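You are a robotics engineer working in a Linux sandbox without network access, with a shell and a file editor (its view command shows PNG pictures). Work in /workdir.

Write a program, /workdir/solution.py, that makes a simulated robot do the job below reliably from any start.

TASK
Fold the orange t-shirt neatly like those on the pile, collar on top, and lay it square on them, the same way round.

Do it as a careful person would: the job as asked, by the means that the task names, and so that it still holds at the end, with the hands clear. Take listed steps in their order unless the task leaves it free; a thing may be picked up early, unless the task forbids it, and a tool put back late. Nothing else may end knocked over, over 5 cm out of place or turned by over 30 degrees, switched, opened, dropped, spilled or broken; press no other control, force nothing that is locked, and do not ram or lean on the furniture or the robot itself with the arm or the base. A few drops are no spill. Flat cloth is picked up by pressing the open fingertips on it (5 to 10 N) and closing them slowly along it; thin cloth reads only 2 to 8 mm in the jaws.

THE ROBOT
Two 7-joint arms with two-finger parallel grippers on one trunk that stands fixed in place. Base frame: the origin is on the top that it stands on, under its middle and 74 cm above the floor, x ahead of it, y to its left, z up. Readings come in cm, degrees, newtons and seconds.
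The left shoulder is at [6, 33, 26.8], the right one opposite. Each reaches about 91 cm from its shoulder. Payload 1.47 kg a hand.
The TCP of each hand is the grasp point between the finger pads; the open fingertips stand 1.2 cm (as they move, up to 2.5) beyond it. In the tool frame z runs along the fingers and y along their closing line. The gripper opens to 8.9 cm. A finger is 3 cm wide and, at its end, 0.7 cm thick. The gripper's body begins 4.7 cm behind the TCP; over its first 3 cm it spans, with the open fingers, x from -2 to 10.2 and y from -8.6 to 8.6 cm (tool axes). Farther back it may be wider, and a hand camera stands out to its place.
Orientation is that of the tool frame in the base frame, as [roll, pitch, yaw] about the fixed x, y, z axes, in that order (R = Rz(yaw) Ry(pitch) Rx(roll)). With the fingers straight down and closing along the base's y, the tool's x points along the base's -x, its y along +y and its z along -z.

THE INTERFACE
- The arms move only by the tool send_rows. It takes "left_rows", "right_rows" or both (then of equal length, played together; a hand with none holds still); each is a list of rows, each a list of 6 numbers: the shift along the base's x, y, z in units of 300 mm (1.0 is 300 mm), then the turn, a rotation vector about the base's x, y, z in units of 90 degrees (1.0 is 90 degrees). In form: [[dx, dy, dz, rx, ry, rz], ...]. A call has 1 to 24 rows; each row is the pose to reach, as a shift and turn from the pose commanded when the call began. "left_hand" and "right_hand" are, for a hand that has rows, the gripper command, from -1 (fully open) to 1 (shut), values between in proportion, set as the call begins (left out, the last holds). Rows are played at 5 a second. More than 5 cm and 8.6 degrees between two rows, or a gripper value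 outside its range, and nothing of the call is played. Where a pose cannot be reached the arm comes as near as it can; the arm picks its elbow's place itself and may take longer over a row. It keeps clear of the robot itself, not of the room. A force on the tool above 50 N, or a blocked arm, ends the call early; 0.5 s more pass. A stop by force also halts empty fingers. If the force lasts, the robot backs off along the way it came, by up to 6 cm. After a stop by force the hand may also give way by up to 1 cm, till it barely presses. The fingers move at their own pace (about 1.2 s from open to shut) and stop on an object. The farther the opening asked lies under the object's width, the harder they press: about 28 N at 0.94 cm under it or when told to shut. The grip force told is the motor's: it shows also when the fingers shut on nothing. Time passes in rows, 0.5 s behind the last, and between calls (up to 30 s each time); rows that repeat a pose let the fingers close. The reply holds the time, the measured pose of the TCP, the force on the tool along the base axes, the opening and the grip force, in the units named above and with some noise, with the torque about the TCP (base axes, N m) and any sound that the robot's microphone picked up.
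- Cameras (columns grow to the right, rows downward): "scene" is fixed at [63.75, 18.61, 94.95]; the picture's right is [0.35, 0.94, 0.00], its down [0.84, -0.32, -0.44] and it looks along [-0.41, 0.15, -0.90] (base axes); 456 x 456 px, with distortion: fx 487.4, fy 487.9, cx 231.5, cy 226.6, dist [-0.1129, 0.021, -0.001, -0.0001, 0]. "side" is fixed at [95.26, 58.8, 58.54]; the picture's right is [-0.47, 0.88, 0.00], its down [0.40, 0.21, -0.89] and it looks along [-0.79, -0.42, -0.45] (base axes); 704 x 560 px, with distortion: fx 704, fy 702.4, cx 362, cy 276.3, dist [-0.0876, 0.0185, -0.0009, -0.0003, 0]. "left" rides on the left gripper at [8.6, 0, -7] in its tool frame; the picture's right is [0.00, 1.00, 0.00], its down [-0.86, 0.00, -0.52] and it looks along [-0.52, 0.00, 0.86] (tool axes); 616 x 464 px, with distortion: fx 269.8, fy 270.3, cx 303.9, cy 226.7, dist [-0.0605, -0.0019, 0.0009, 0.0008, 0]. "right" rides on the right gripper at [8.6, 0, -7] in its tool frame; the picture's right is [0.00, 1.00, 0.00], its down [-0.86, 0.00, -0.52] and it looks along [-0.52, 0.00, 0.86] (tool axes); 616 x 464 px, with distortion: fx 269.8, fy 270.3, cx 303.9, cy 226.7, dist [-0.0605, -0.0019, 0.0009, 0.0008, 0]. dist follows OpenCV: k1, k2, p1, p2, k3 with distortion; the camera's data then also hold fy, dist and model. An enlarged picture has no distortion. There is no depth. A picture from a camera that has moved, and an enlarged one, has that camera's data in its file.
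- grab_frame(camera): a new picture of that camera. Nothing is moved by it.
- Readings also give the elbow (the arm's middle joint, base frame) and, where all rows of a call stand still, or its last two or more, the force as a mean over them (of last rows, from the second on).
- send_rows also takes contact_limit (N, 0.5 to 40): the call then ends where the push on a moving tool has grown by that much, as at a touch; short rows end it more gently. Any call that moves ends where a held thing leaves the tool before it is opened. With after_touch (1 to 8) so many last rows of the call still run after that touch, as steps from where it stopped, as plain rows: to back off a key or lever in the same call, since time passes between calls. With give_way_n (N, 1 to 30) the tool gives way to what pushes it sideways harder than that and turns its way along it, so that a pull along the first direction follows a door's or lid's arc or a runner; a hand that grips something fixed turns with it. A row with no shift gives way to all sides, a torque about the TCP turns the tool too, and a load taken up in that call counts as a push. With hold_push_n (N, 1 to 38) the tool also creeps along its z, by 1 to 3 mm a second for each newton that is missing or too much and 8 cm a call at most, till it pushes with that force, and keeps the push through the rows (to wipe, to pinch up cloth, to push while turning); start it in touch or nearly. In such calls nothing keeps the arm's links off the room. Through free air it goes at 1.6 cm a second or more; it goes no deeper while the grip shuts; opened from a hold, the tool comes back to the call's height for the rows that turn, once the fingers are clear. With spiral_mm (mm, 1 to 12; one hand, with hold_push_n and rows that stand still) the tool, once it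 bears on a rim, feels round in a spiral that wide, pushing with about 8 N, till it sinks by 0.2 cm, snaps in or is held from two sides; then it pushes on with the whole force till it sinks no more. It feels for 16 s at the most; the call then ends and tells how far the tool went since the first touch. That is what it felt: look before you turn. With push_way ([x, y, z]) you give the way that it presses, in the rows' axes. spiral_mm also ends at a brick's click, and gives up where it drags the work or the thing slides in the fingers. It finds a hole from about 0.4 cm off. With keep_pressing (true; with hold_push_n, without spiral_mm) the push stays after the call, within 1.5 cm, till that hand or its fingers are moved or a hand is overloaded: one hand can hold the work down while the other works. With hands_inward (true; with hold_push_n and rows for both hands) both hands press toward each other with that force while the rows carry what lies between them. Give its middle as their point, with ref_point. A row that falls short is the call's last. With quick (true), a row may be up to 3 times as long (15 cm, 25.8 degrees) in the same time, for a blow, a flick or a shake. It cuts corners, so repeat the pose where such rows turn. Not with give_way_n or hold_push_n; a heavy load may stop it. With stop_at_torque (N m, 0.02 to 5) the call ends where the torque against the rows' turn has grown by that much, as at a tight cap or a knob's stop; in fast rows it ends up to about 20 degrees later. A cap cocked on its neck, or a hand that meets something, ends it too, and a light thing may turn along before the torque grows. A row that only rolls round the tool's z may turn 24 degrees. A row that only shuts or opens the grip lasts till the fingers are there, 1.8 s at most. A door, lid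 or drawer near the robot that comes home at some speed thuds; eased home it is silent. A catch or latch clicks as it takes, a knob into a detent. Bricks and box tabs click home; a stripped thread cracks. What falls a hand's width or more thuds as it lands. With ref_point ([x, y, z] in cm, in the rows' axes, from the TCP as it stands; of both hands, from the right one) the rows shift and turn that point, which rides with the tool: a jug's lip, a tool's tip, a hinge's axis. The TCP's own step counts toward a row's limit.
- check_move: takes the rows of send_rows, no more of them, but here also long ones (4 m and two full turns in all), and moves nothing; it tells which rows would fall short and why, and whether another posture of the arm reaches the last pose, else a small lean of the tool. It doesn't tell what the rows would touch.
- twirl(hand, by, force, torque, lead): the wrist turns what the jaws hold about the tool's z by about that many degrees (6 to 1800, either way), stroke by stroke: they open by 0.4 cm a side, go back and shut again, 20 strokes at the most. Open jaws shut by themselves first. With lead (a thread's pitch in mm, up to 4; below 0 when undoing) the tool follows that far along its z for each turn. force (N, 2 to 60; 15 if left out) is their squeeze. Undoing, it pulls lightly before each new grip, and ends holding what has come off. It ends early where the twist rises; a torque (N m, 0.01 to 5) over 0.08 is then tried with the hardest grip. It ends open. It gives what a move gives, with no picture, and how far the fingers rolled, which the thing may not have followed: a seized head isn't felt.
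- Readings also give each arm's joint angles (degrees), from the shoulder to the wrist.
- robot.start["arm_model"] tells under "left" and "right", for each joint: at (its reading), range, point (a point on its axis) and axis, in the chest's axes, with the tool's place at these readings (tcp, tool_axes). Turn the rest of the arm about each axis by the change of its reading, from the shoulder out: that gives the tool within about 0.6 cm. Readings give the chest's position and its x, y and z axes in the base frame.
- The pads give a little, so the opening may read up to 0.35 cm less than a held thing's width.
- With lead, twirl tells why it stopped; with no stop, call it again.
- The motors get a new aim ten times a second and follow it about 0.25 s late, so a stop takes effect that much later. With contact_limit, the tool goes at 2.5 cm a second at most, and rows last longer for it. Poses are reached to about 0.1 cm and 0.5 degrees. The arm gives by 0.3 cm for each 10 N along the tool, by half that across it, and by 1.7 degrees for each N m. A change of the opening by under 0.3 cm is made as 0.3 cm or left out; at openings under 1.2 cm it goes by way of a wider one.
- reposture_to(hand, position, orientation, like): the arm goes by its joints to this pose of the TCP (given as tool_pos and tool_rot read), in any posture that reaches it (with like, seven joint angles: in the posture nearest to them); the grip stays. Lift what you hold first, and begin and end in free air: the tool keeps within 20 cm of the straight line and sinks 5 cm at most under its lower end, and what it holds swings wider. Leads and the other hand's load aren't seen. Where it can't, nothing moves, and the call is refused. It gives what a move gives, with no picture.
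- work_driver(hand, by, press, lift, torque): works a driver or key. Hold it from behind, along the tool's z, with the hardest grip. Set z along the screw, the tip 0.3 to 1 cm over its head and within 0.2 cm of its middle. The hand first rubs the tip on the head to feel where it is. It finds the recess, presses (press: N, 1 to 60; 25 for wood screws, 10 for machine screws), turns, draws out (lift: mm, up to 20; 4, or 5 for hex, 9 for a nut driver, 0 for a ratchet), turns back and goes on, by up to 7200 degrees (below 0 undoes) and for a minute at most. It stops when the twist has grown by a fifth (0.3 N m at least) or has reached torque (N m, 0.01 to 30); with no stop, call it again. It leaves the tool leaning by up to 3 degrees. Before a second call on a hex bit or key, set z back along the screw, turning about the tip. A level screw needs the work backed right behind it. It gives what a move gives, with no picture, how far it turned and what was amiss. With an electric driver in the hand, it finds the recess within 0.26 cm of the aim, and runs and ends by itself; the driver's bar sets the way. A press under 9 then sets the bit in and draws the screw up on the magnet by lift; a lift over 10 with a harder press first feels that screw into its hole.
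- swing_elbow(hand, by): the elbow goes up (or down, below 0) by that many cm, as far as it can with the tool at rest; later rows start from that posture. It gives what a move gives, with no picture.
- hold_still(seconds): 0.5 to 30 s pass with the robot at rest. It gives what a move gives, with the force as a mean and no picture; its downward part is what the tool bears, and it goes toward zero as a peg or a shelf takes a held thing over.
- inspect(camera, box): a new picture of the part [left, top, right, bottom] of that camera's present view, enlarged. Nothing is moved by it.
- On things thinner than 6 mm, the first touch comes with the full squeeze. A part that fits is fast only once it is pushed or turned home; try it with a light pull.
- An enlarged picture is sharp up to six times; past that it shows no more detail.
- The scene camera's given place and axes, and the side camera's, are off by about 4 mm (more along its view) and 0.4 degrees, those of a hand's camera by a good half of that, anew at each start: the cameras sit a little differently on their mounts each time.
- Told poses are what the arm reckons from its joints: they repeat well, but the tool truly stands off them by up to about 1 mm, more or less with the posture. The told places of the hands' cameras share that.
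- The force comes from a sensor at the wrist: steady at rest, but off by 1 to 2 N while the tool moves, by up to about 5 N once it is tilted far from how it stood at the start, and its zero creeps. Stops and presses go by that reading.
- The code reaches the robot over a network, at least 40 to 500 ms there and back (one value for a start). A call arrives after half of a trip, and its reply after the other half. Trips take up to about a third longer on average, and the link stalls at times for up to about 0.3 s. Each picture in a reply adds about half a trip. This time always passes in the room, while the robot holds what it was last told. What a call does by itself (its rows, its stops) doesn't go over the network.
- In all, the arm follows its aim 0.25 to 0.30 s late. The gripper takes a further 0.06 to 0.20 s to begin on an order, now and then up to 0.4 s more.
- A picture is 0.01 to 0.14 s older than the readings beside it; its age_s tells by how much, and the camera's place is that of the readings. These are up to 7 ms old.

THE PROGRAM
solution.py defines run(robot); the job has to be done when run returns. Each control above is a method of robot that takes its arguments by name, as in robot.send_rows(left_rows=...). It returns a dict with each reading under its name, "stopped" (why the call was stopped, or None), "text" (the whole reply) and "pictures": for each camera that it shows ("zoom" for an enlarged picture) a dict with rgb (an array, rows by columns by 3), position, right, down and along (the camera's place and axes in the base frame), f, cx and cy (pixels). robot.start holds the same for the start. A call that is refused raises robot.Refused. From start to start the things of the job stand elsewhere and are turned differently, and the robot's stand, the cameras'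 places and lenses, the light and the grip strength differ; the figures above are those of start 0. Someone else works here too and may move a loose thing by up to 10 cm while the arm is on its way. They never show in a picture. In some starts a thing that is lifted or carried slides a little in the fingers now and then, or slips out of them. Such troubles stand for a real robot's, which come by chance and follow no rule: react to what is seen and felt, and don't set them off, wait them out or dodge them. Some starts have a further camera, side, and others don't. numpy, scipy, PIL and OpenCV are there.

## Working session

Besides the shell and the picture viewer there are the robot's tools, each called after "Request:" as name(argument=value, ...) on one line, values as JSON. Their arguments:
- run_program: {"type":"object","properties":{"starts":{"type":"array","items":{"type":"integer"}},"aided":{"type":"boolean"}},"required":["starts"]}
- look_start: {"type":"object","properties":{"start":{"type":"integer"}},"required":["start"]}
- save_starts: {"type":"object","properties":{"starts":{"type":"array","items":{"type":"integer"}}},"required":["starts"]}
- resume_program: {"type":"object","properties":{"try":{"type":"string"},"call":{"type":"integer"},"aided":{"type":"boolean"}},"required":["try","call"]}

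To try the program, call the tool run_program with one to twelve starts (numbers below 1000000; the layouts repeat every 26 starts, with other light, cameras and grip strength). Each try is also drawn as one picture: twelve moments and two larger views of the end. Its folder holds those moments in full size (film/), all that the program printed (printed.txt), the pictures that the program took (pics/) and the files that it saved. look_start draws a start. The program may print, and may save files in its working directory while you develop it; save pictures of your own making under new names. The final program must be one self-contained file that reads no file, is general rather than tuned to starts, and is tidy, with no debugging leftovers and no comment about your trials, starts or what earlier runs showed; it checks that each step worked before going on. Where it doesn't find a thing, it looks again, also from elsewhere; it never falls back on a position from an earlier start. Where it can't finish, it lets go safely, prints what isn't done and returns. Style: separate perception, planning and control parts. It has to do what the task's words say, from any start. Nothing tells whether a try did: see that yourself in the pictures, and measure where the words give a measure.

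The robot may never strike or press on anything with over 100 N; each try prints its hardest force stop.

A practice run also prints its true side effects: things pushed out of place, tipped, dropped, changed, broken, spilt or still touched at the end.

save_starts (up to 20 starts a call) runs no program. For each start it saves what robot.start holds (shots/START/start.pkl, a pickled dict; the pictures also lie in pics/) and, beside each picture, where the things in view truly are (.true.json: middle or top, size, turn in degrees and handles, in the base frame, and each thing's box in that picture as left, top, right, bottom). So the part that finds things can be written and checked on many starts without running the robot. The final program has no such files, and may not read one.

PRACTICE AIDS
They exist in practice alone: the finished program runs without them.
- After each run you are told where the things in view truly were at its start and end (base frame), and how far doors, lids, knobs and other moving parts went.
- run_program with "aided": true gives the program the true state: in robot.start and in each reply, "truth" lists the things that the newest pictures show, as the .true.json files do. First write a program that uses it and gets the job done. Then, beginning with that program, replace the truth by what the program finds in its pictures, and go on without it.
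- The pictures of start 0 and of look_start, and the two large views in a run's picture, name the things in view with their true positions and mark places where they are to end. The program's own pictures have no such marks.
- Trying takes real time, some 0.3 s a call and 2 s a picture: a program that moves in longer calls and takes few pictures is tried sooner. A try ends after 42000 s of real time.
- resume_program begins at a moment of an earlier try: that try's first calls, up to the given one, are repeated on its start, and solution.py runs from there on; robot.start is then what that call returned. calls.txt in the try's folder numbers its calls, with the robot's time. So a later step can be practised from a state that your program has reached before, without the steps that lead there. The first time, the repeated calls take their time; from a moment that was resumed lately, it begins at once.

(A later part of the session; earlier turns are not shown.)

```bash
cd /workdir; cut -c1-210 runs/010_start3/log.txt; cut -c1-210 runs/010_start0/log.txt
```

```text
variant 3 {'hem': 9.5, 'shoulder': 7.7, 'reversal': 31.0, 'inside': 2.5, 'fold': 2.4, 'pinches': [{'opening': 8.9, 'newtons': 7.0, 'hold': True}, {'opening': 7.0, 'newtons': 7.0, 'follow': 0.6}, {'opening': 5.0
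t=2.2 fetch_pile/survey | l [1.7,58.5,44.9] L12 off0.0 F[-0.6,-0.6,-0.1] w8.88 el-22 | r [28.2,16.2,34.8] L0 off0.1 F[0.1,0.2,0.1] w8.88 el26 
t=3.9 fetch_pile/survey | l [4.9,59.1,48.8] L17 off0.0 F[-0.1,-0.4,-0.4] w8.88 el-22 | r [29.9,10.0,35.9] L0 off0.1 F[0.1,0.1,0.6] w8.88 el23 
   look left  own [[18.4,46.1,0.1],[7.3,42.6,1.8],[22.8,49.3,0.1],[16.3,22.0,0.1]] neck [-1.8,40.2,1.3] top 8.3
   > find_pile Pile [10.4, 75.6] -8.7 27.1x34.8
   > plan_fetch -8 18
t=10.2 fetch_pile/push_pile | l [-1.7,83.4,17.1] L0 off0.1 F[-0.5,0.1,0.4] w8.88 el-11 
t=12.9 fetch_pile/survey | l [4.9,59.2,48.8] L17 off0.1 F[-0.4,-0.2,-0.5] w8.88 el-23 | r [29.9,9.9,36.0] L0 off0.1 F[0.2,0.2,-0.3] w8.88 el23 
   look left  own [[18.4,46.1,0.1],[7.3,42.6,1.8],[22.8,49.3,0.1],[16.3,22.0,0.1]] neck [-1.8,40.2,1.3] top 8.3
   > track_pile Pile [11.3, 66.6] 11.9 27.1x34.8
   > find_loose_sleeve [12.6, 36.8] Grip [22.7, 45.9] 78
t=16.0 take_sleeves/grip/pinch/press | l [22.9,46.0,2.7] L0 off0.4 F[-0.1,0.8,5.7] w6.07 el-7 
t=19.1 take_sleeves/grip/pinch | l [22.7,46.0,5.3] L0 off0.1 F[-0.3,0.3,-0.3] w0.48 el-9 
t=22.1 take_sleeves | l [26.0,59.8,52.0] L17 off0.1 F[-0.4,-0.0,-1.5] w0.48 el-10 | r [15.6,26.7,32.9] L17 off0.1 F[-0.0,0.6,0.1] w8.88 el25 
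   look right  own [[19.7,48.4,0.1],[19.0,50.8,3.5],[29.3,62.6,50.1],[11.0,36.4,0.9]] neck [25.7,64.6,15.4] top 52.8
   > find_trailing_sleeve Grip [11.9, 39.0] 82
t=24.6 take_sleeves/grip/pinch/press | r [11.9,39.0,2.5] L0 off0.2 F[0.4,-0.5,3.2] w5.0 el27 
t=25.7 take_sleeves/grip/pinch/press | r [11.9,39.0,2.5] L0 off0.3 F[1.1,-0.5,4.1] w5.03 el27 
t=26.8 take_sleeves/grip/pinch/press | r [11.9,39.0,2.5] L0 off0.4 F[0.8,-1.2,5.9] w5.03 el27 
t=30.1 take_sleeves/grip/pinch | r [11.9,39.0,5.0] L0 off0.1 F[0.3,0.1,0.0] w0.33 el27 
t=35.9 spread_hem | l [-9.8,71.9,27.3] L0 off0.1 F[-0.8,0.2,0.5] w0.48 el-19 | r [5.7,13.9,27.2] L15 off0.0 F[-0.3,-0.0,-0.6] w0.33 el23 
t=37.3 spread_hem | l [-11.5,71.5,14.0] L0 off0.1 F[-0.6,-0.2,0.4] w0.48 el-18 | r [4.0,13.5,14.0] L17 off0.0 F[-0.1,0.1,-0.1] w0.33 el24 
t=40.9 spread_hem/release | l [17.8,38.0,30.8] L17 off0.0 F[-0.1,0.3,-0.5] w5.99 el-28 
   look left  own [[29.3,33.9,0.2],[16.5,77.6,4.9],[-12.4,75.9,0.1],[4.0,11.2,12.3]] neck [-9.8,42.6,0.2] top 13.9 top [11.0,66.8] 12 low [9.4,66.5] 9
   > find_hem Grip [25.5, 42.6] 16
t=43.2 spread_hem/grip/pinch/press | l [25.6,42.7,2.5] L0 off0.3 F[-0.9,-1.1,4.2] w5.0 el-6 
t=47.3 spread_hem/grip/pinch | l [25.5,42.6,5.3] L0 off0.0 F[-0.7,0.1,-0.2] w0.37 el-7 
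t=53.8 spread_shoulder | l [17.6,68.0,22.4] L0 off0.1 F[-0.3,-0.3,-0.3] w0.37 el-11 | r [17.6,14.9,19.4] L8 off0.1 F[-0.3,-0.0,-0.3] w0.33 el21 
t=56.7 spread_shoulder | l [35.0,68.1,7.2] L0 off0.2 F[-0.8,-0.1,0.1] w0.37 el1 | r [35.0,15.0,4.0] L0 off0.0 F[-0.4,0.4,-0.2] w0.33 el29 
t=59.6 spread_shoulder/release | r [18.1,15.9,28.8] L17 off0.0 F[-0.3,-0.3,0.0] w5.03 el19 
   look right  own [[30.3,69.1,0.2],[7.9,69.3,4.1],[2.6,39.2,0.1],[35.2,12.9,1.6]] neck [2.8,15.7,0.8] top 8.8 top [11.0,66.8] 12 low [9.4,66.5] 9
   > find_shoulder Grip [16.8, 15.3] 86
t=62.0 spread_shoulder/grip/pinch/press | r [16.8,15.4,2.5] L0 off0.2 F[1.4,-1.7,7.3] w5.07 el29 
t=66.1 spread_shoulder/grip/pinch | r [16.9,15.2,5.3] L0 off0.0 F[0.6,0.5,-0.6] w0.37 el25 
t=72.6 tuck_sides | l [4.4,70.6,33.8] L0 off0.1 F[-0.3,-0.3,-0.4] w0.37 el-16 | r [4.5,9.6,31.0] L28 off0.1 F[-0.3,-0.0,-0.8] w0.37 el19 
t=76.1 tuck_sides | l [32.0,70.5,6.0] L0 off0.0 F[-0.6,-0.1,0.4] w0.37 el-0 | r [33.0,9.6,3.3] L1 off0.1 F[-2.1,0.8,3.7] w0.37 el24 
t=80.6 tuck_sides/release | l [20.1,47.8,40.8] L17 off0.1 F[-0.4,-0.8,0.0] w4.48 el-19 | r [20.1,20.8,38.7] L17 off0.1 F[0.2,0.1,-0.4] w4.44 el15 
   look left  own [[27.2,72.3,4.1],[13.6,73.9,4.1],[25.9,22.2,0.1],[14.1,17.6,0.6]] neck [20.6,7.1,0.2] top 6.1 top [11.0,66.8] 12 low [9.4,66.5] 9
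   look right  own [[27.2,72.3,4.1],[13.6,73.9,4.1],[25.9,22.2,0.1],[14.1,17.6,0.6]] neck [20.6,7.1,0.2] top 6.1 top [11.0,66.8] 12 low [9.4,66.5] 9
   > find_strip Strip yaw 91.2 collar 5.1 len 46.1 [[[6.5, 13.2], [34.2, 13.8]], [[6.3, 25.2], [33.5, 25.8]], [[6.2, 41.2], [33.2, 41.8]]][27.7, 27.2, 27.0]
t=84.5 take_strip/pinch/press | l [8.7,42.6,1.7] L0 off0.2 F[-3.4,-0.3,8.1] w8.92 el-14 | r [30.9,43.0,1.5] L0 off0.1 F[-0.3,1.0,3.0] w8.88 el36 
t=85.6 take_strip/pinch/press | l [8.7,42.6,1.6] L0 off0.2 F[-4.2,-0.1,8.8] w8.92 el-14 | r [30.9,43.0,1.5] L0 off0.2 F[-0.2,-0.5,4.7] w8.88 el36 
t=89.7 take_strip/pinch | l [8.9,42.7,3.0] L1 off1.5 F[-0.2,0.8,7.2] w0.7 el-15 | r [30.9,43.2,2.8] L1 off1.5 F[0.4,1.6,5.3] w0.52 el36 
t=91.6 take_strip/pinch | l [8.7,42.5,5.7] L0 off0.3 F[-0.5,0.4,0.5] w0.67 el-18 | r [30.8,42.9,5.4] L0 off0.3 F[0.1,-0.4,0.1] w0.52 el36 
t=97.3 lay_on_pile | l [9.8,23.9,41.7] L1 off0.5 F[23.5,3.5,-0.7] w0.67 el-26 | r [29.6,23.9,41.5] L2 off1.8 F[-23.8,-3.4,-1.1] w0.48 el25 
t=98.5 lay_on_pile | l [9.8,23.9,41.7] L1 off0.5 F[23.5,3.5,-0.5] w0.67 el-26 | r [29.6,23.9,41.5] L2 off1.8 F[-24.0,-3.2,-1.2] w0.48 el25 
t=106.1 lay_on_pile | l [-4.8,72.1,41.6] L1 off0.3 F[-0.5,0.1,-0.5] w0.67 el-17 | r [2.5,52.2,41.5] L38 off0.3 F[-0.4,0.5,-1.3] w0.44 el25 
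t=108.0 lay_on_pile | l [-8.1,73.3,41.6] L1 off0.3 F[-0.5,-0.4,-0.4] w0.67 el-18 | r [-3.5,52.2,41.5] L44 off0.3 F[0.4,0.2,-1.0] w0.44 el23 
   look left  own [[-8.0,50.0,14.8],[-8.6,75.6,9.5],[-5.9,65.6,14.3],[-4.2,60.9,13.2]] neck [-7.5,66.8,4.6] top 43.5 top [11.0,66.8] 12 low [9.4,66.5] 9
   > track_pile Pile [11.2, 67.1] 12.1 27.1x34.8
t=114.4 lay_on_pile | l [24.3,80.7,7.9] L1 off0.3 F[-1.3,-0.6,2.1] w0.67 el-0 | r [29.0,59.7,7.7] L24 off0.3 F[0.1,-0.1,-0.1] w0.44 el33 
t=119.2 lay_on_pile/release | l [9.0,65.5,36.7] L18 off0.3 F[-0.4,-0.1,-0.2] w4.48 el-20 | r [30.0,9.9,35.9] L1 off0.2 F[0.0,-0.1,0.2] w4.44 el17 
   look left  own [[6.6,49.9,1.2],[-2.5,79.7,3.6],[2.8,69.1,5.1],[3.6,63.1,5.4]] neck [-6.8,68.4,4.1] top 9.7 top [11.0,66.8] 12 low [9.4,66.5] 9
   > overhangs [1.2, 1.1, 3.1, 5.5]
   > plan_return 8.5 -19.5
t=128.4 return_pile/push_pile | l [-1.2,58.9,17.1] L17 off0.3 F[-0.8,-0.5,0.1] w8.88 el-18 
t=130.3 return_pile | l [8.6,74.1,36.8] L17 off0.3 F[-0.6,-0.6,-0.5] w8.88 el-16 
   look left  own [[1.0,62.1,0.9],[2.7,92.1,3.6],[4.0,80.3,5.1],[2.6,74.5,5.4]] neck [-5.2,83.0,4.1] top 9.7 top [10.9,75.4] -8 low [9.3,76.3] -10
   > overhangs [0.7, 1.4, 1.5, 5.5]
real 3454
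variant 0 {'hem': 9.5, 'shoulder': 7.7, 'reversal': 31.0, 'inside': 2.5, 'fold': 2.4, 'pinches': [{'opening': 5.0, 'newtons': 8.0}, {'opening': 8.9, 'newtons': 7.0, 'hold': True}, {'opening': 7.0, 'newtons': 7.
t=2.0 fetch_pile/survey | l [0.4,60.4,45.2] L12 off0.1 F[-0.1,0.1,0.1] w8.88 el-21 | r [30.4,17.1,35.2] L0 off0.1 F[-0.1,0.1,-0.2] w8.88 el25 
t=3.3 fetch_pile/survey | l [4.9,59.2,48.8] L17 off0.1 F[-0.3,-0.4,0.3] w8.88 el-21 | r [30.0,10.0,36.0] L0 off0.0 F[-0.1,-0.4,0.4] w8.88 el21 
   look left  own [[17.6,44.6,0.1],[6.4,47.7,1.8],[23.1,44.9,0.1],[2.8,25.5,0.1]] neck [-2.6,50.6,1.3] top 8.3
   > find_pile Pile [8.0, 81.9] 1.3 27.1x34.7
   > plan_fetch -13 12
t=9.2 fetch_pile/push_pile | l [0.9,85.1,17.2] L0 off0.1 F[0.0,0.0,0.1] w8.88 el-10 
t=11.7 fetch_pile/survey | l [4.9,59.2,48.7] L17 off0.1 F[-0.1,0.2,0.2] w8.88 el-23 | r [30.0,10.0,36.0] L0 off0.0 F[-0.1,0.3,-0.2] w8.88 el21 
   look left  own [[17.6,44.6,0.1],[6.4,47.5,1.9],[23.1,44.9,0.1],[2.8,25.5,0.1]] neck [-1.8,49.6,1.6] top 8.3
   > track_pile Pile [10.4, 68.7] 15.6 27.1x34.7
   > find_loose_sleeve [8.6, 39.6] Grip [1.5, 51.1] -159
t=14.7 take_sleeves/grip/pinch/press | l [2.2,53.0,30.3] L4 off0.1 F[-0.1,0.1,0.1] w6.0 el-20 
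t=18.0 take_sleeves/grip/pinch/press | l [1.7,51.4,4.9] L1 off0.6 F[-1.9,2.3,8.1] w6.29 el-18 
t=21.2 take_sleeves/grip/pinch | l [1.5,51.1,7.5] L0 off0.0 F[0.1,0.2,0.0] w0.0 el-20 stopped in row 7 (left hand): the held thing left the tool; the commanded pose is now the measured one
real 268
```

View /workdir/runs/010_start3/film.png

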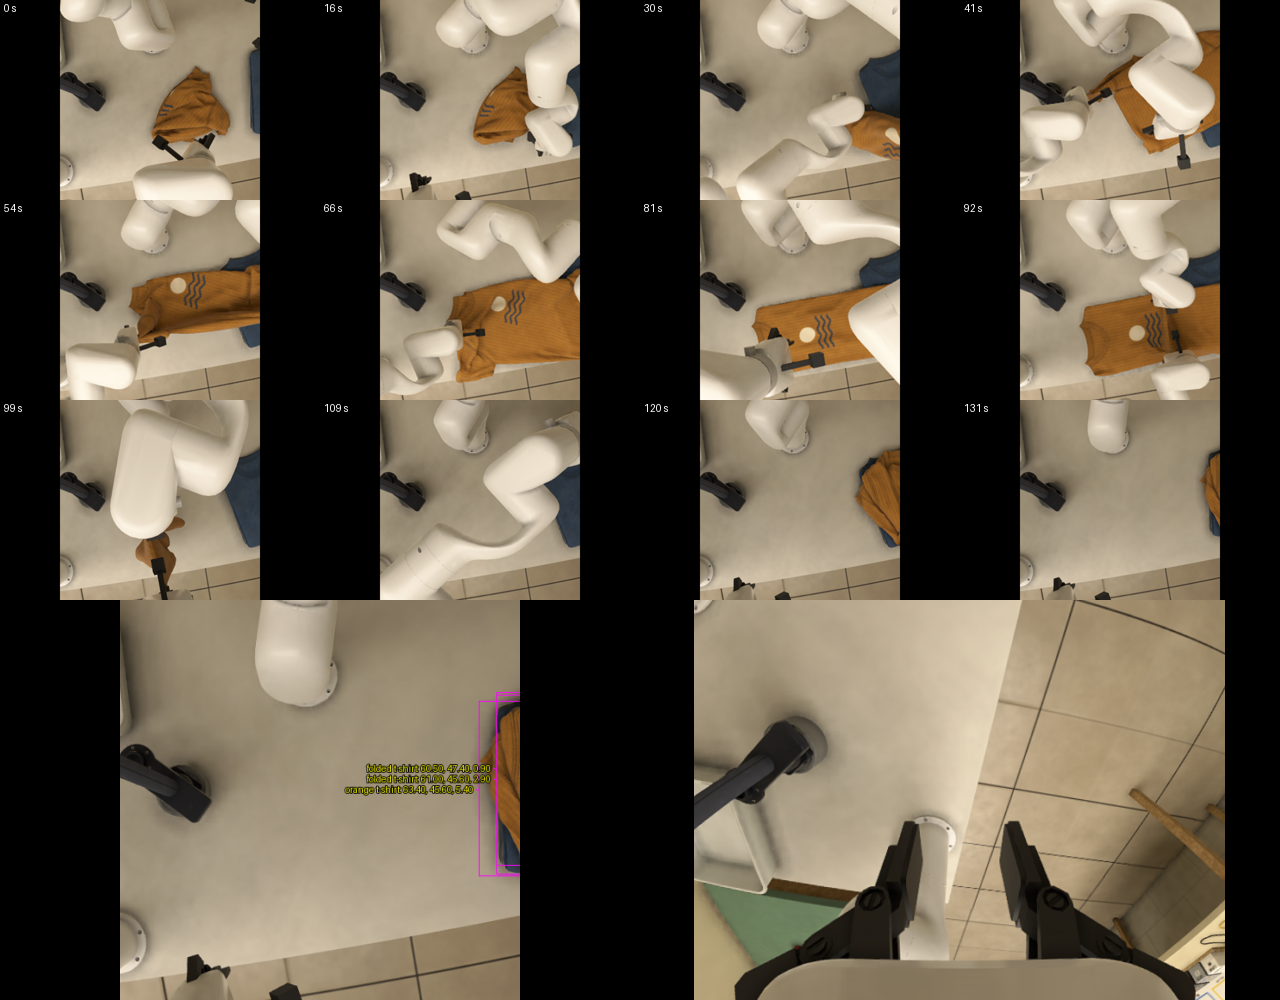

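```bash
cd /workdir && ls runs | tail -20 && wc -l src/*.py && cat src/e_job.py
```

```text
006_start0
006_start13
006_start16
006_start3
006_start5
006_start7
007_start0
007_start13
007_start16
007_start3
007_start5
007_start7
008_start0
009_start3
010_start0
010_start13
010_start17
010_start3
010_start5
010_start9
   50 src/a_head.py
  283 src/b_perception.py
  109 src/c_planning.py
  132 src/d_control.py
  203 src/e_job.py
   62 src/z_dev.py
  839 total
# ------------------------------------------------------------------------------------------------- the job

K = dict(hem=9.5, shoulder=7.7, reversal=31.0, inside=2.5, fold=2.4, pinches=[dict(opening=5.0, newtons=8.0)], over=0.0)


class Job:
    def __init__(self, robot):
        self.hands = Hands(robot)
        self.left, self.right = (self.hands.arms[hand] for hand in HANDS)
        self.pile = self.home = None

    def do(self):
        self.fetch_pile()
        self.take_sleeves()
        self.spread_hem()
        self.spread_shoulder()
        self.tuck_sides()
        self.take_strip()
        self.lay_on_pile()
        self.return_pile()

    def grip(self, hand, grip, thickness=0.2, approach=(), opening=5.0):
        yaw = self.hands.arms[hand].grip_yaw(grip)
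        for extra in (0, 1, 2):
            self.hands.pinch({hand: (grip.point, self.pile.surface(grip.point) + thickness, yaw)}, opening + extra,
                             approach, newtons=6.5, follow=0.3)
            if self.hands.holds([hand]):
                return self.hands.aim[hand][3]
            approach = ()
        raise Trouble("the cloth could not be pinched")

    def survey(self):
        self.hands.move(({"left": self.left.view(vec(11, 60), 58, 8), "right": self.right.pose(vec(30, 10), 36, 100)}, 12))
        return self.hands.look("left")

    def find(self, thing, finder):
        """Apply a finder to the newest survey picture, looking again from above the thing if that fails."""
        for offset in (vec(3, 0), vec(-2, 4), None):
            try:
                return finder(self.picture)
            except Trouble:
                if offset is None:
                    raise
                self.hands.move(({"left": self.left.view(np.maximum(glimpse(thing, self.picture) + offset, (8 if thing == "pile" else 14, 20)), 54, 8)}, 12))
                self.picture = self.hands.look("left")

    def push_pile(self, distance, turn):
        """Push one of the pile's long sides with the left hand's open fingers."""
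        side, pile = -np.sign(distance), self.pile
        along = float(np.clip(300 * np.radians(turn) / distance, -9.5, 9.5))
        lean = 16 if side < 0 else 0

        def beside(moved, gap, z):
            point = moved.point(along, side * (moved.width / 2 + 1.5 + gap))
            tip = self.left.pose(point, z, moved.yaw + 90, lean * heading(moved.yaw + 90))
            fingers = self.left.frame(tip)[1][:, 2]
            return {"left": shifted(tip, *(-fingertip_reach(OPEN) * fingers))}

        arc = [pushed(pile, distance * share, turn * share) for share in (0, 0.25, 0.5, 0.75, 1)]
        self.hands.move((beside(pile, 2.5, 16), 12), (beside(pile, 2.5, 0.9), 6),
                        *[(beside(moved, 0, 0.9), 2.2) for moved in arc],
                        (beside(arc[-1], 2.5, 0.9), 3), (beside(arc[-1], 2.5, 16), 8), openings={"left": OPEN})
        self.pile = arc[-1]

    def fetch_pile(self):
        self.picture = self.survey()
        self.pile = self.home = self.find("pile", find_pile)
        for _ in range(3):
            if can_lay_on(self.pile, self.right, slack=5):
                return
            self.push_pile(*plan_fetch(self.pile, self.right))
            self.picture = self.survey()
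            self.pile = track_pile(self.picture, self.pile)
        raise Trouble("the pile could not be brought within reach")

    def take_sleeves(self):
        hands = self.hands
        middle, grip = self.find("shirt", find_loose_sleeve)
        self.grip("left", grip, 0.45, [({"left": self.left.pose(grip.point, 25, grip.ridge)}, 12)], opening=6.0)
        aloft = vec(min(middle[0] + 15, 26), middle[1] + 23)
        hands.move(({"left": shifted(hands.aim["left"], z=17)}, 7), ({"left": self.left.pose(aloft, 52, 70)}, 7),
                   ({"right": self.right.view(middle + vec(2, -4), 42, 100)}, 12))
        grip = find_trailing_sleeve(hands.look("right"))
        self.sleeve_yaw = self.grip("right", grip) + wrap(90 - grip.ridge)

    def spread_hem(self):
        hands = self.hands

        def both(back, z):
            near = vec(32, 21) - back * heading(15)
            return {"left": self.left.pose(near + 60 * heading(105), z, 105),
                    "right": self.right.pose(near, z, self.sleeve_yaw + 15, (min(0, 12 - back), 0))}

        hands.move((hands.raised(["right"], 20), 7), (both(0, 60), 7), 4, (both(4, 55), 4), (both(26, 36), 5), (both(29, 14), 5))
        hands.release(["left"], ({"left": self.left.view(vec(24, 38), 40, 0)}, 12), opening=6.0)
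        grip = find_hem(hands.look("left"), K["hem"])
        self.hem_yaw = self.grip("left", grip) + wrap(90 - grip.ridge)

    def spread_shoulder(self):
        hands = self.hands

        def both(u, z):
            return {"left": self.left.pose(vec(u, 68), z + 3, self.hem_yaw),
                    "right": self.right.pose(vec(u, 15), z, self.sleeve_yaw, (min(0, u - 18) * 1.3, 0))}

        clear = {"left": shifted(hands.aim["left"], -3, 6, 17), "right": self.right.pose(vec(8, 13), 30, self.sleeve_yaw)}
        hands.move((clear, 7), (both(12, 58), 7), 4, (both(5, 40), 6), (both(9, 27), 4.5), (both(35, 4), 4))
        hands.release(["right"], ({"right": self.right.view(vec(17, 22), 38, 100)}, 12))
        self.grip("right", find_shoulder(hands.look("right"), K["shoulder"]))

    def tuck_sides(self):
        hands, top = self.hands, K["reversal"]
        rise = 0.7 * self.pile.surface(vec(15, 70))

        def both(u, z, taper=0.0):
            return {"left": self.left.pose(vec(u - taper, 70.5), z + rise, 90),
                    "right": self.right.pose(vec(u, 9.5), z, 90, (min(0, u - 26) * 1.3, 0))}

        hands.move((both(22, 22), 6), (both(26, top + 25.5), 7), 5, (both(24, top + 19.5), 4), (both(4.5, top), 4), 1,
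                   (both(19.5, top - 15, 0.5), 4), (both(top + 2, 3.2, 1.0), 3.5))
        hands.release(HANDS, ({"left": self.left.view(vec(20, 54), 50, 90), "right": self.right.view(vec(20, 27), 48, 90)}, 12),
                      opening=4.5)

    def take_strip(self):
        hands = self.hands
        hands.look("left")
        self.strip = find_strip(hands.look("right"))
        self.fold = self.pile.length + K["fold"]
        back, front = self.strip.edges(self.fold)
        across = unit(back - front)
        yaw = self.strip.yaw + 90
        points = {"left": back - K["inside"] * across, "right": front + K["inside"] * across}
        places = {hand: (point, self.pile.surface(point) + 0.45, yaw) for hand, point in points.items()}
        approach = [({"left": self.left.pose(points["left"] + vec(0, 8), 24, yaw), "right": self.right.pose(points["right"] - vec(0, 8), 24, yaw)}, 12)]
        todo = list(HANDS)
        for k, way in enumerate(K["pinches"]):
            self.gather = way["opening"] / 2
            thickness = hands.pinch({hand: places[hand] for hand in todo}, approach=approach, **way)
            todo = [hand for hand in todo if thickness[hand] < (0.5 if k + 1 < len(K["pinches"]) else 0.15)]
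            if not todo:
                return
            hands.move(1, (hands.raised(todo, -1.5), 2), 3, (hands.raised(todo, 4), 4), openings=dict.fromkeys(todo, way["opening"]))
            approach = ()
        raise Trouble("the strip could not be pinched")

    def lay_on_pile(self):
        hands = self.hands
        left, right = hands.aim["left"], hands.aim["right"]
        middle, span = (left[:2] + right[:2]) / 2, np.linalg.norm(left[:2] - right[:2])
        drop = self.fold - self.gather + fingertip_reach(0)

        def both(point, z, yaw, narrower=0.0):
            half = heading(yaw + 90) * (span - narrower) / 2
            return {"left": self.left.pose(point + half, z, yaw + 90), "right": self.right.pose(point - half, z, yaw + 90)}

        def over(along, height):
            return both(self.pile.point(along, 0), PILE_HEIGHT + height, self.pile.yaw, 0.5)

        yaw, start, high = self.strip.yaw, -self.pile.length / 2, drop + 2.5
        hands.move((both(middle - 8 * heading(yaw), 15, yaw), 5), (both(middle - 21 * heading(yaw), 30, yaw), 5),
                   (both(middle - 19 * heading(yaw), PILE_HEIGHT + high, yaw), 5), 2)
        self.peek()
        turn = self.pile.yaw - yaw
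        hands.move((both(vec(18, 46), PILE_HEIGHT + high, yaw + 0.25 * turn), 5),
                   (both(self.pile.point(start + 11, -4), PILE_HEIGHT + high, yaw + 0.75 * turn, 0.5), 5), (over(start, high), 3.5), 3)
        if not hands.holds(HANDS):
            raise Trouble("the strip slipped")
        self.peek()
        try:
            self.pile = track_pile(hands.look("left"), self.pile)
        except Trouble as trouble:
            print(trouble)
        end = self.pile.length / 2 - 1.5 + K["over"]
        hands.move((over(start, high), 3), (over(start + 1, drop - 1), 2.5), (over(start + drop - 19.5, 19), 3.5),
                   (over(end - 5, 7.5), 3.5), (over(end, 4), 2.5))
        hands.release(HANDS, ({"right": shifted(hands.aim["right"], 0, -25, 22)}, 12),
                      ({"left": self.left.view(self.pile.centre + vec(4, 0), 46, 12), "right": self.right.pose(vec(30, 10), 36, 100)}, 12), opening=4.5)
        self.peek()
        self.report()

    def report(self):
        try:
            print("overhangs", overhangs(self.hands.look("left"), self.pile).round(1))
        except Trouble as trouble:
            print(trouble)

    def peek(self):
        pass

    def return_pile(self):
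        distance, turn = plan_return(self.pile, self.home)
        if abs(distance) > 1.5:
            self.push_pile(distance, turn)
            self.hands.move(({"left": self.left.view(self.pile.centre + vec(4, 0), 46, 12)}, 12))
            self.report()


def run(robot):
    job = Job(robot)
    try:
        job.do()
    except Trouble as trouble:
        print("Not done:", trouble)
```

```bash
cd /workdir && cat src/a_head.py src/c_planning.py src/d_control.py src/z_dev.py dev/variants.py
```

```text
"""Fold the crumpled t-shirt and lay it square on the pile.

The shirt is spread by its two sleeve tips, hung from one of its side fold lines and laid down with a
reversal, which tucks both sides under. The strip is then lifted at its cross fold and laid on the pile.

All places are in bench axes, in cm: u toward the bench's front edge, v along the bench, z up.
Azimuths are in degrees from u toward v.
"""
from dataclasses import dataclass, replace

import cv2
import numpy as np
from scipy.spatial.transform import Rotation

BENCH_AXES = Rotation.from_euler("z", -45, degrees=True).as_matrix()
HANDS = ("left", "right")


class Trouble(Exception):
    """A step did not work."""


def vec(*values):
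    return np.array(values, float)


def unit(vector):
    return np.asarray(vector, float) / (np.linalg.norm(vector) + 1e-9)


def heading(degrees):
    return vec(np.cos(np.radians(degrees)), np.sin(np.radians(degrees)))


def azimuth(vector):
    return float(np.degrees(np.arctan2(vector[1], vector[0])))


def left_of(direction):
    return vec(-direction[1], direction[0])


def wrap(degrees):
    return (degrees + 180) % 360 - 180


def at(point, z):
    return vec(point[0], point[1], z)


# ------------------------------------------------------------------------------------------------ planning
#
# A hand's pose is [u, v, z, yaw, lean toward u, lean toward v]: the yaw is the azimuth of the tool's x with the
# fingers down, and the lean tips the fingers that way by so many degrees.

CAMERA_OFFSET = vec(8.6, 0, -7)
HAND_LENGTH, WRIST_OFFSET, WRIST_REACH = 24.7, 7.6, 62.0


def fingertip_reach(opening):
    """How far the fingertips stand beyond the TCP."""
    return 2.54 - 5.5 * (1 - np.sqrt(1 - ((opening - 1.7) / 11) ** 2))


def orientation(yaw, lean):
    x, down = at(heading(yaw), 0), vec(0, 0, -1)
    tilt = Rotation.from_rotvec([lean[1], -lean[0], 0], degrees=True).as_matrix()
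    return tilt @ np.stack([x, np.cross(down, x), down], 1)


@dataclass(frozen=True)
class Arm:
    """What one arm can reach, and the poses that suit it."""
    shoulder: np.ndarray

    def bearing(self, point):
        return azimuth(point[:2] - self.shoulder[:2])

    def pose(self, point, z, yaw, lean=(0, 0)):
        """A pose whose yaw is counted within half a turn of the arm's bearing, as its last joint needs."""
        bearing = self.bearing(point)
        return np.r_[point[:2], z, bearing + wrap(yaw - bearing), lean]

    def pose_of(self, position, axes):
        lean = unit(axes[:2, 2]) * np.degrees(np.arccos(np.clip(-axes[2, 2], -1, 1)))
        upright = Rotation.from_rotvec([-lean[1], lean[0], 0], degrees=True).apply(axes[:, 0])
        return self.pose(position, position[2], azimuth(upright), lean)

    def grip_yaw(self, grip):
        """Of the two yaws that raise this ridge, the one with the camera away from the arm."""
        bearing = self.bearing(grip.point)
        return bearing + (grip.ridge - bearing + 90) % 180 - 90

    def view(self, point, z, yaw):
        """The pose that holds the camera at height z over the point, looking nearly straight down."""
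        lean = 17 * heading(yaw)
        position = at(point, z) - orientation(yaw, lean) @ CAMERA_OFFSET
        return self.pose(position, position[2], yaw, lean)

    def needed_lean(self, pose):
        """The least further lean away from the shoulder that brings the pose within reach."""
        outward = heading(self.bearing(pose))

        def reaches(degrees):
            fingers = orientation(pose[3], pose[4:] + degrees * outward)[:, 2]
            flange = pose[:3] - HAND_LENGTH * fingers - self.shoulder
            axial = flange @ fingers
            return np.hypot(axial, np.linalg.norm(flange - axial * fingers) - WRIST_OFFSET) <= WRIST_REACH

        low, high = 0.0, 0.0 if reaches(0) else 75.0
        while high - low > 0.3:
            middle = (low + high) / 2
            low, high = (low, middle) if reaches(middle) else (middle, high)
        return high * outward

    def frame(self, pose):
        """The tool's position and axes for a pose."""
        return pose[:3], orientation(pose[3], pose[4:] + self.needed_lean(pose))


def shifted(pose, u=0.0, v=0.0, z=0.0):
    return pose + vec(u, v, z, 0, 0, 0)


def pushed(pile, distance, turn):
    """The pile after a push of that distance across it, along an arc that turns it by `turn`."""
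    chord = distance * np.sinc(turn / 360) * heading(pile.yaw + 90 + turn / 2)
    return replace(pile, centre=pile.centre + chord, yaw=pile.yaw + turn)


def can_lay_on(pile, right_arm, slack=0):
    """Whether the right hand reaches the pile's near side without leaning too far, high up and low down."""
    side = 2.5 - pile.width / 2
    ends = (-pile.length / 2, pile.length + PILE_HEIGHT + 2, 50), (pile.length / 2 - 1, PILE_HEIGHT + 4, 33)
    return all(np.linalg.norm(right_arm.needed_lean(right_arm.pose(pile.point(along, side), z, 90))) <= limit + slack
               for along, z, limit in ends)


def plan_fetch(pile, right_arm):
    """The smallest push, as distance and turn, that brings the pile within the right hand's reach."""
    pushes = [(-distance, turn) for distance in range(0, 26) for turn in range(-12, 25, 3)
              if abs(np.radians(turn)) * TIGHTEST_ARC <= distance]
    for distance, turn in sorted(pushes, key=lambda push: 0.08 * abs(push[1]) - push[0]):
        if can_lay_on(pushed(pile, distance, turn), right_arm):
            return distance, turn
    raise Trouble("the pile lies out of reach")


def plan_return(pile, home):
    """The push that takes the pile back toward where it was."""
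    turn = wrap(home.yaw - pile.yaw)
    distance = (home.centre - pile.centre) @ heading(pile.yaw + 90 + turn / 2)
    limit = np.degrees(abs(distance) / TIGHTEST_ARC)
    return distance, float(np.clip(turn, -limit, limit))


TIGHTEST_ARC = 25.0


# ------------------------------------------------------------------------------------------------- control

OPEN = 8.9
GIVE = 0.03
MOST_ROWS, ROW_TURN = 24, 22.0


class Hands:
    """Moves both hands through poses in bench axes and keeps the newest readings."""

    def __init__(self, robot):
        self.robot = robot
        self.readings = dict(robot.start)
        chest = np.asarray(robot.start["chest position"])
        self.arms = {hand: Arm(BENCH_AXES.T @ (chest + robot.start["arm_model"][hand]["point"][1])) for hand in HANDS}
        self.aim = {hand: self.measured(hand) for hand in HANDS}

    def measured(self, hand):
        axes = Rotation.from_euler("xyz", self.readings[hand + "_tool_rot"], degrees=True).as_matrix()
        return self.arms[hand].pose_of(BENCH_AXES.T @ self.readings[hand + "_tool_pos"], BENCH_AXES.T @ axes)

    def force(self, hand):
        return BENCH_AXES.T @ self.readings[hand + "_contact_force"]

    def opening(self, hand):
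        return self.readings[hand + "_grip_width"]

    def look(self, camera):
        reply = self.robot.grab_frame(camera=camera)
        self.readings.update(reply)
        return reply["pictures"][camera]

    def move(self, *legs, openings=None, **options):
        """Play legs in turn. A leg is (poses by hand, cm a row), or a number of rows at rest."""
        openings = openings or {}
        hands = [hand for hand in HANDS
                 if hand in openings or any(hand in leg[0] for leg in legs if not isinstance(leg, int))]
        rows = self._rows(hands, legs)
        while rows:
            start = {hand: self.arms[hand].frame(self.aim[hand]) for hand in hands}
            arguments = {hand + "_rows": [] for hand in hands}
            while rows and len(arguments[hands[0] + "_rows"]) < MOST_ROWS:
                steps = {hand: self._step(start[hand], self.arms[hand].frame(rows[0][hand])) for hand in hands}
                if any(np.linalg.norm(step[3:]) > 1.9 for step in steps.values()):
                    break
                for hand in hands:
                    arguments[hand + "_rows"].append(steps[hand].tolist())
                self.aim.update(rows.pop(0))
            arguments.update({hand + "_hand": float(1 - 2 * width / OPEN) for hand, width in openings.items()})
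            self._send(hands, **arguments, **(options or {"quick": True}))

    def _rows(self, hands, legs):
        rows = [{hand: self.aim[hand] for hand in hands}]
        for leg in legs:
            last = rows[-1]
            if isinstance(leg, int):
                rows += [last] * leg
                continue
            change = {hand: leg[0].get(hand, last[hand]) - last[hand] for hand in hands}
            count = max(max(np.linalg.norm(d[:3]) / leg[1], np.linalg.norm(d[3:]) / ROW_TURN) for d in change.values())
            count = max(1, int(np.ceil(count - 0.05)))
            for k in range(1, count + 1):
                rows += self._halved(rows[-1], {hand: last[hand] + change[hand] * k / count for hand in hands})
        return rows[1:]

    def _halved(self, before, after):
        """The row `after`, preceded by more where leaning for reach would turn a hand too fast."""
        turns = [self._step(self.arms[hand].frame(before[hand]), self.arms[hand].frame(after[hand]))[3:]
                 for hand in after]
        apart = max(np.linalg.norm(after[hand] - before[hand]) for hand in after)
        if max(map(np.linalg.norm, turns)) * 90 < 25 or apart < 0.1:
            return [after]
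        middle = {hand: (before[hand] + after[hand]) / 2 for hand in after}
        return self._halved(before, middle) + self._halved(middle, after)

    @staticmethod
    def _step(start, end):
        turn = Rotation.from_matrix(end[1] @ start[1].T).as_rotvec(degrees=True)
        return np.r_[BENCH_AXES @ (end[0] - start[0]) / 30, BENCH_AXES @ turn / 90]

    def _send(self, hands, **arguments):
        try:
            reply = self.robot.send_rows(**arguments)
        except self.robot.Refused as refusal:
            reply = {"stopped": f"refused: {refusal}"}
        self.readings.update(reply)
        missed = max(np.linalg.norm(self.measured(hand)[:3] - self.aim[hand][:3]) for hand in hands)
        if reply["stopped"] or missed > 2.5:
            self.aim.update({hand: self.measured(hand) for hand in hands})
            raise Trouble(f"a move ended early ({reply['stopped'] or 'out of reach'})")

    def raised(self, hands, by):
        return {hand: shifted(self.aim[hand], z=by) for hand in hands}

    def press(self, places, opening, newtons, approach=()):
        """Set the open fingertips down on cloth; places are (point, height of the surface, yaw) by hand."""
        def above(gap):
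            return {hand: self.arms[hand].pose(point, z + fingertip_reach(opening) + gap, yaw)
                    for hand, (point, z, yaw) in places.items()}

        unloaded = {hand: self.force(hand)[2] for hand in places}
        self.move(*approach, (above(7), 12), (above(1.5), 6), (above(-GIVE * newtons), 2),
                  openings=dict.fromkeys(places, opening))
        for _ in range(6):
            pushes = {hand: self.force(hand)[2] - unloaded[hand] for hand in places}
            if all(newtons - 2.5 < push < newtons + 4 for push in pushes.values()):
                return
            self.move(({hand: shifted(self.aim[hand], z=-0.5 if push < 1 else (push - newtons) / 28)
                        for hand, push in pushes.items()}, 2))
        raise Trouble("the fingertips found nothing firm to press on")

    def pinch(self, places, opening=5.0, approach=(), newtons=7.0, follow=0.0, hold=False):
        """Press, close and lift a little; tells the thickness in each hand's jaws."""
        self.press(places, opening, newtons, approach)
        shut = dict.fromkeys(places, 0.0)
        rises = [follow * (fingertip_reach(max(1.7, opening - 1.5 * k)) - fingertip_reach(opening))
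                 for k in range(1, int(opening / 1.5) + 3)]
        if hold:
            self.move(3, openings=shut, hold_push_n=newtons)
            self.aim.update({hand: shifted(self.measured(hand), z=-GIVE * newtons) for hand in places})
            self.move((self.raised(places, 3), 3))
        else:
            self.move(*[(self.raised(places, rise), 2) for rise in rises], (self.raised(places, 3), 3), openings=shut)
        return {hand: self.opening(hand) for hand in places}

    def holds(self, hands):
        return all(self.opening(hand) > 0.15 for hand in hands)

    def release(self, hands, *then, opening=5.0):
        self.move(3, (self.raised(hands, 8), 8), *then, openings=dict.fromkeys(hands, opening))




# ======== development harness
import time, traceback, sys
KEYS = {}
VARIANTS = {}
_t0 = time.time(); _T = {}
def log(*a):
    with open('log.txt', 'a') as f: print(*a, file=f)
def _r(x): return np.round(np.asarray(x, float), 1).tolist()
def _truth(rep):
    for t in rep.get('truth', []) or []:
        _T['shirt' if 'orange' in t['name'] else 'top' if t['centre'][2] > 2 else 'low'] = t
def _who():
    f = sys._getframe(); n = []
    while f:
        if isinstance(f.f_locals.get('self'), (Job, Hands)) and f.f_code.co_name[0] != '_' and f.f_code.co_name not in ('do', 'move'): n.append(f.f_code.co_name)
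        f = f.f_back
    return '/'.join(n[::-1])
def take(s, what): pass
_send, _look = Hands._send, Hands.look
def _dsend(s, hands, **a):
    try: _send(s, hands, **a)
    finally:
        L = s.readings; what = _who(); take(s, what)
        f = lambda h: f"{h[0]} {_r(s.measured(h)[:3])} L{np.linalg.norm(s.measured(h)[4:]):.0f} off{np.linalg.norm(s.measured(h)[:3]-s.aim[h][:3]):.1f} F{_r(s.force(h))} w{s.opening(h)} el{(BENCH_AXES.T@L[h+'_elbow'])[0]:.0f}".replace(', ', ',')
        log(f"t={L['time_s']} {what} | " + ' | '.join(f(h) for h in hands), str(L.get('stopped') or '')[:150])
def _dlook(s, camera):
    p = _look(s, camera); _truth(s.readings); take(s, p); t = _T.get('shirt'); o = ''
    if t: o += f" own {_r(np.array(t['own_corners'])@BENCH_AXES)} neck {_r(np.array(t['neck'])@BENCH_AXES)} top {t['top_z']}"
    for n in ('top', 'low'):
        if n in _T: o += f" {n} {_r((np.array(_T[n]['centre'])@BENCH_AXES)[:2])} {_T[n]['yaw']-45:.0f}"
    if camera in HANDS: log('   look', camera, o.replace(', ', ','))
    return p
Hands._send, Hands.look = _dsend, _dlook
def _peek(s):
    for c in ('side', 'scene'):
        if c in s.hands.robot.start['pictures']: s.hands.look(c)
Job.peek = _peek
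def _show(x):
    if isinstance(x, Strip): return f"Strip yaw {x.yaw:.1f} collar {x.collar:.1f} len {x.length:.1f} " + str([_r(x.edges(y)) for y in (8, 20, 36)]) + str([_r(x.width(y)) for y in (8, 20, 36)])
    if isinstance(x, Pile): return f"Pile {_r(x.centre)} {x.yaw:.1f} {x.width:.1f}x{x.length:.1f}"
    if isinstance(x, Grip): return f"Grip {_r(x.point)} {x.ridge:.0f}"
    if isinstance(x, tuple): return ' '.join(map(_show, x))
    return str(_r(x)) if isinstance(x, (np.ndarray, float)) else str(x)
def _wrapf(n, f):
    def g(*a, **k):
        try: x = f(*a, **k)
        except Trouble as e: log('   >', n, 'FAILED', e); raise
        try: log('   >', n, _show(x))
        except Exception: log('   >', n, '?')
        return x
    return g
for _n in list(globals()):
    if _n.startswith(('find_', 'track_', 'plan_', 'overhangs')): globals()[_n] = _wrapf(_n, globals()[_n])
_run = run
def run(robot):
    if KEYS:
        k = min(KEYS, key=lambda s: np.linalg.norm(np.array(KEYS[s]) - robot.start['left_tool_pos'])); K.update(VARIANTS.get(k, {})); log('variant', k, K)
    try: _run(robot)
    except Exception: log(traceback.format_exc()); traceback.print_exc()
    log('real', round(time.time() - _t0))
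(lambda P1,P2,P3,P4:{
 0:dict(pinches=[P1,P2,P3]),
 3:dict(pinches=[P2,P3,P1]),
 5:dict(pinches=[P3,P1,P2],inside=3.5),
 13:dict(pinches=[P4,P2,P1],inside=3.5),
 17:dict(pinches=[P2,P1,P3],inside=3.5),
 9:dict(pinches=[P4,P3,P2]),
})(dict(opening=5.0,newtons=8.0),dict(opening=8.9,newtons=7.0,hold=True),dict(opening=7.0,newtons=7.0,follow=.6),dict(opening=6.0,newtons=8.0,follow=.3))
```

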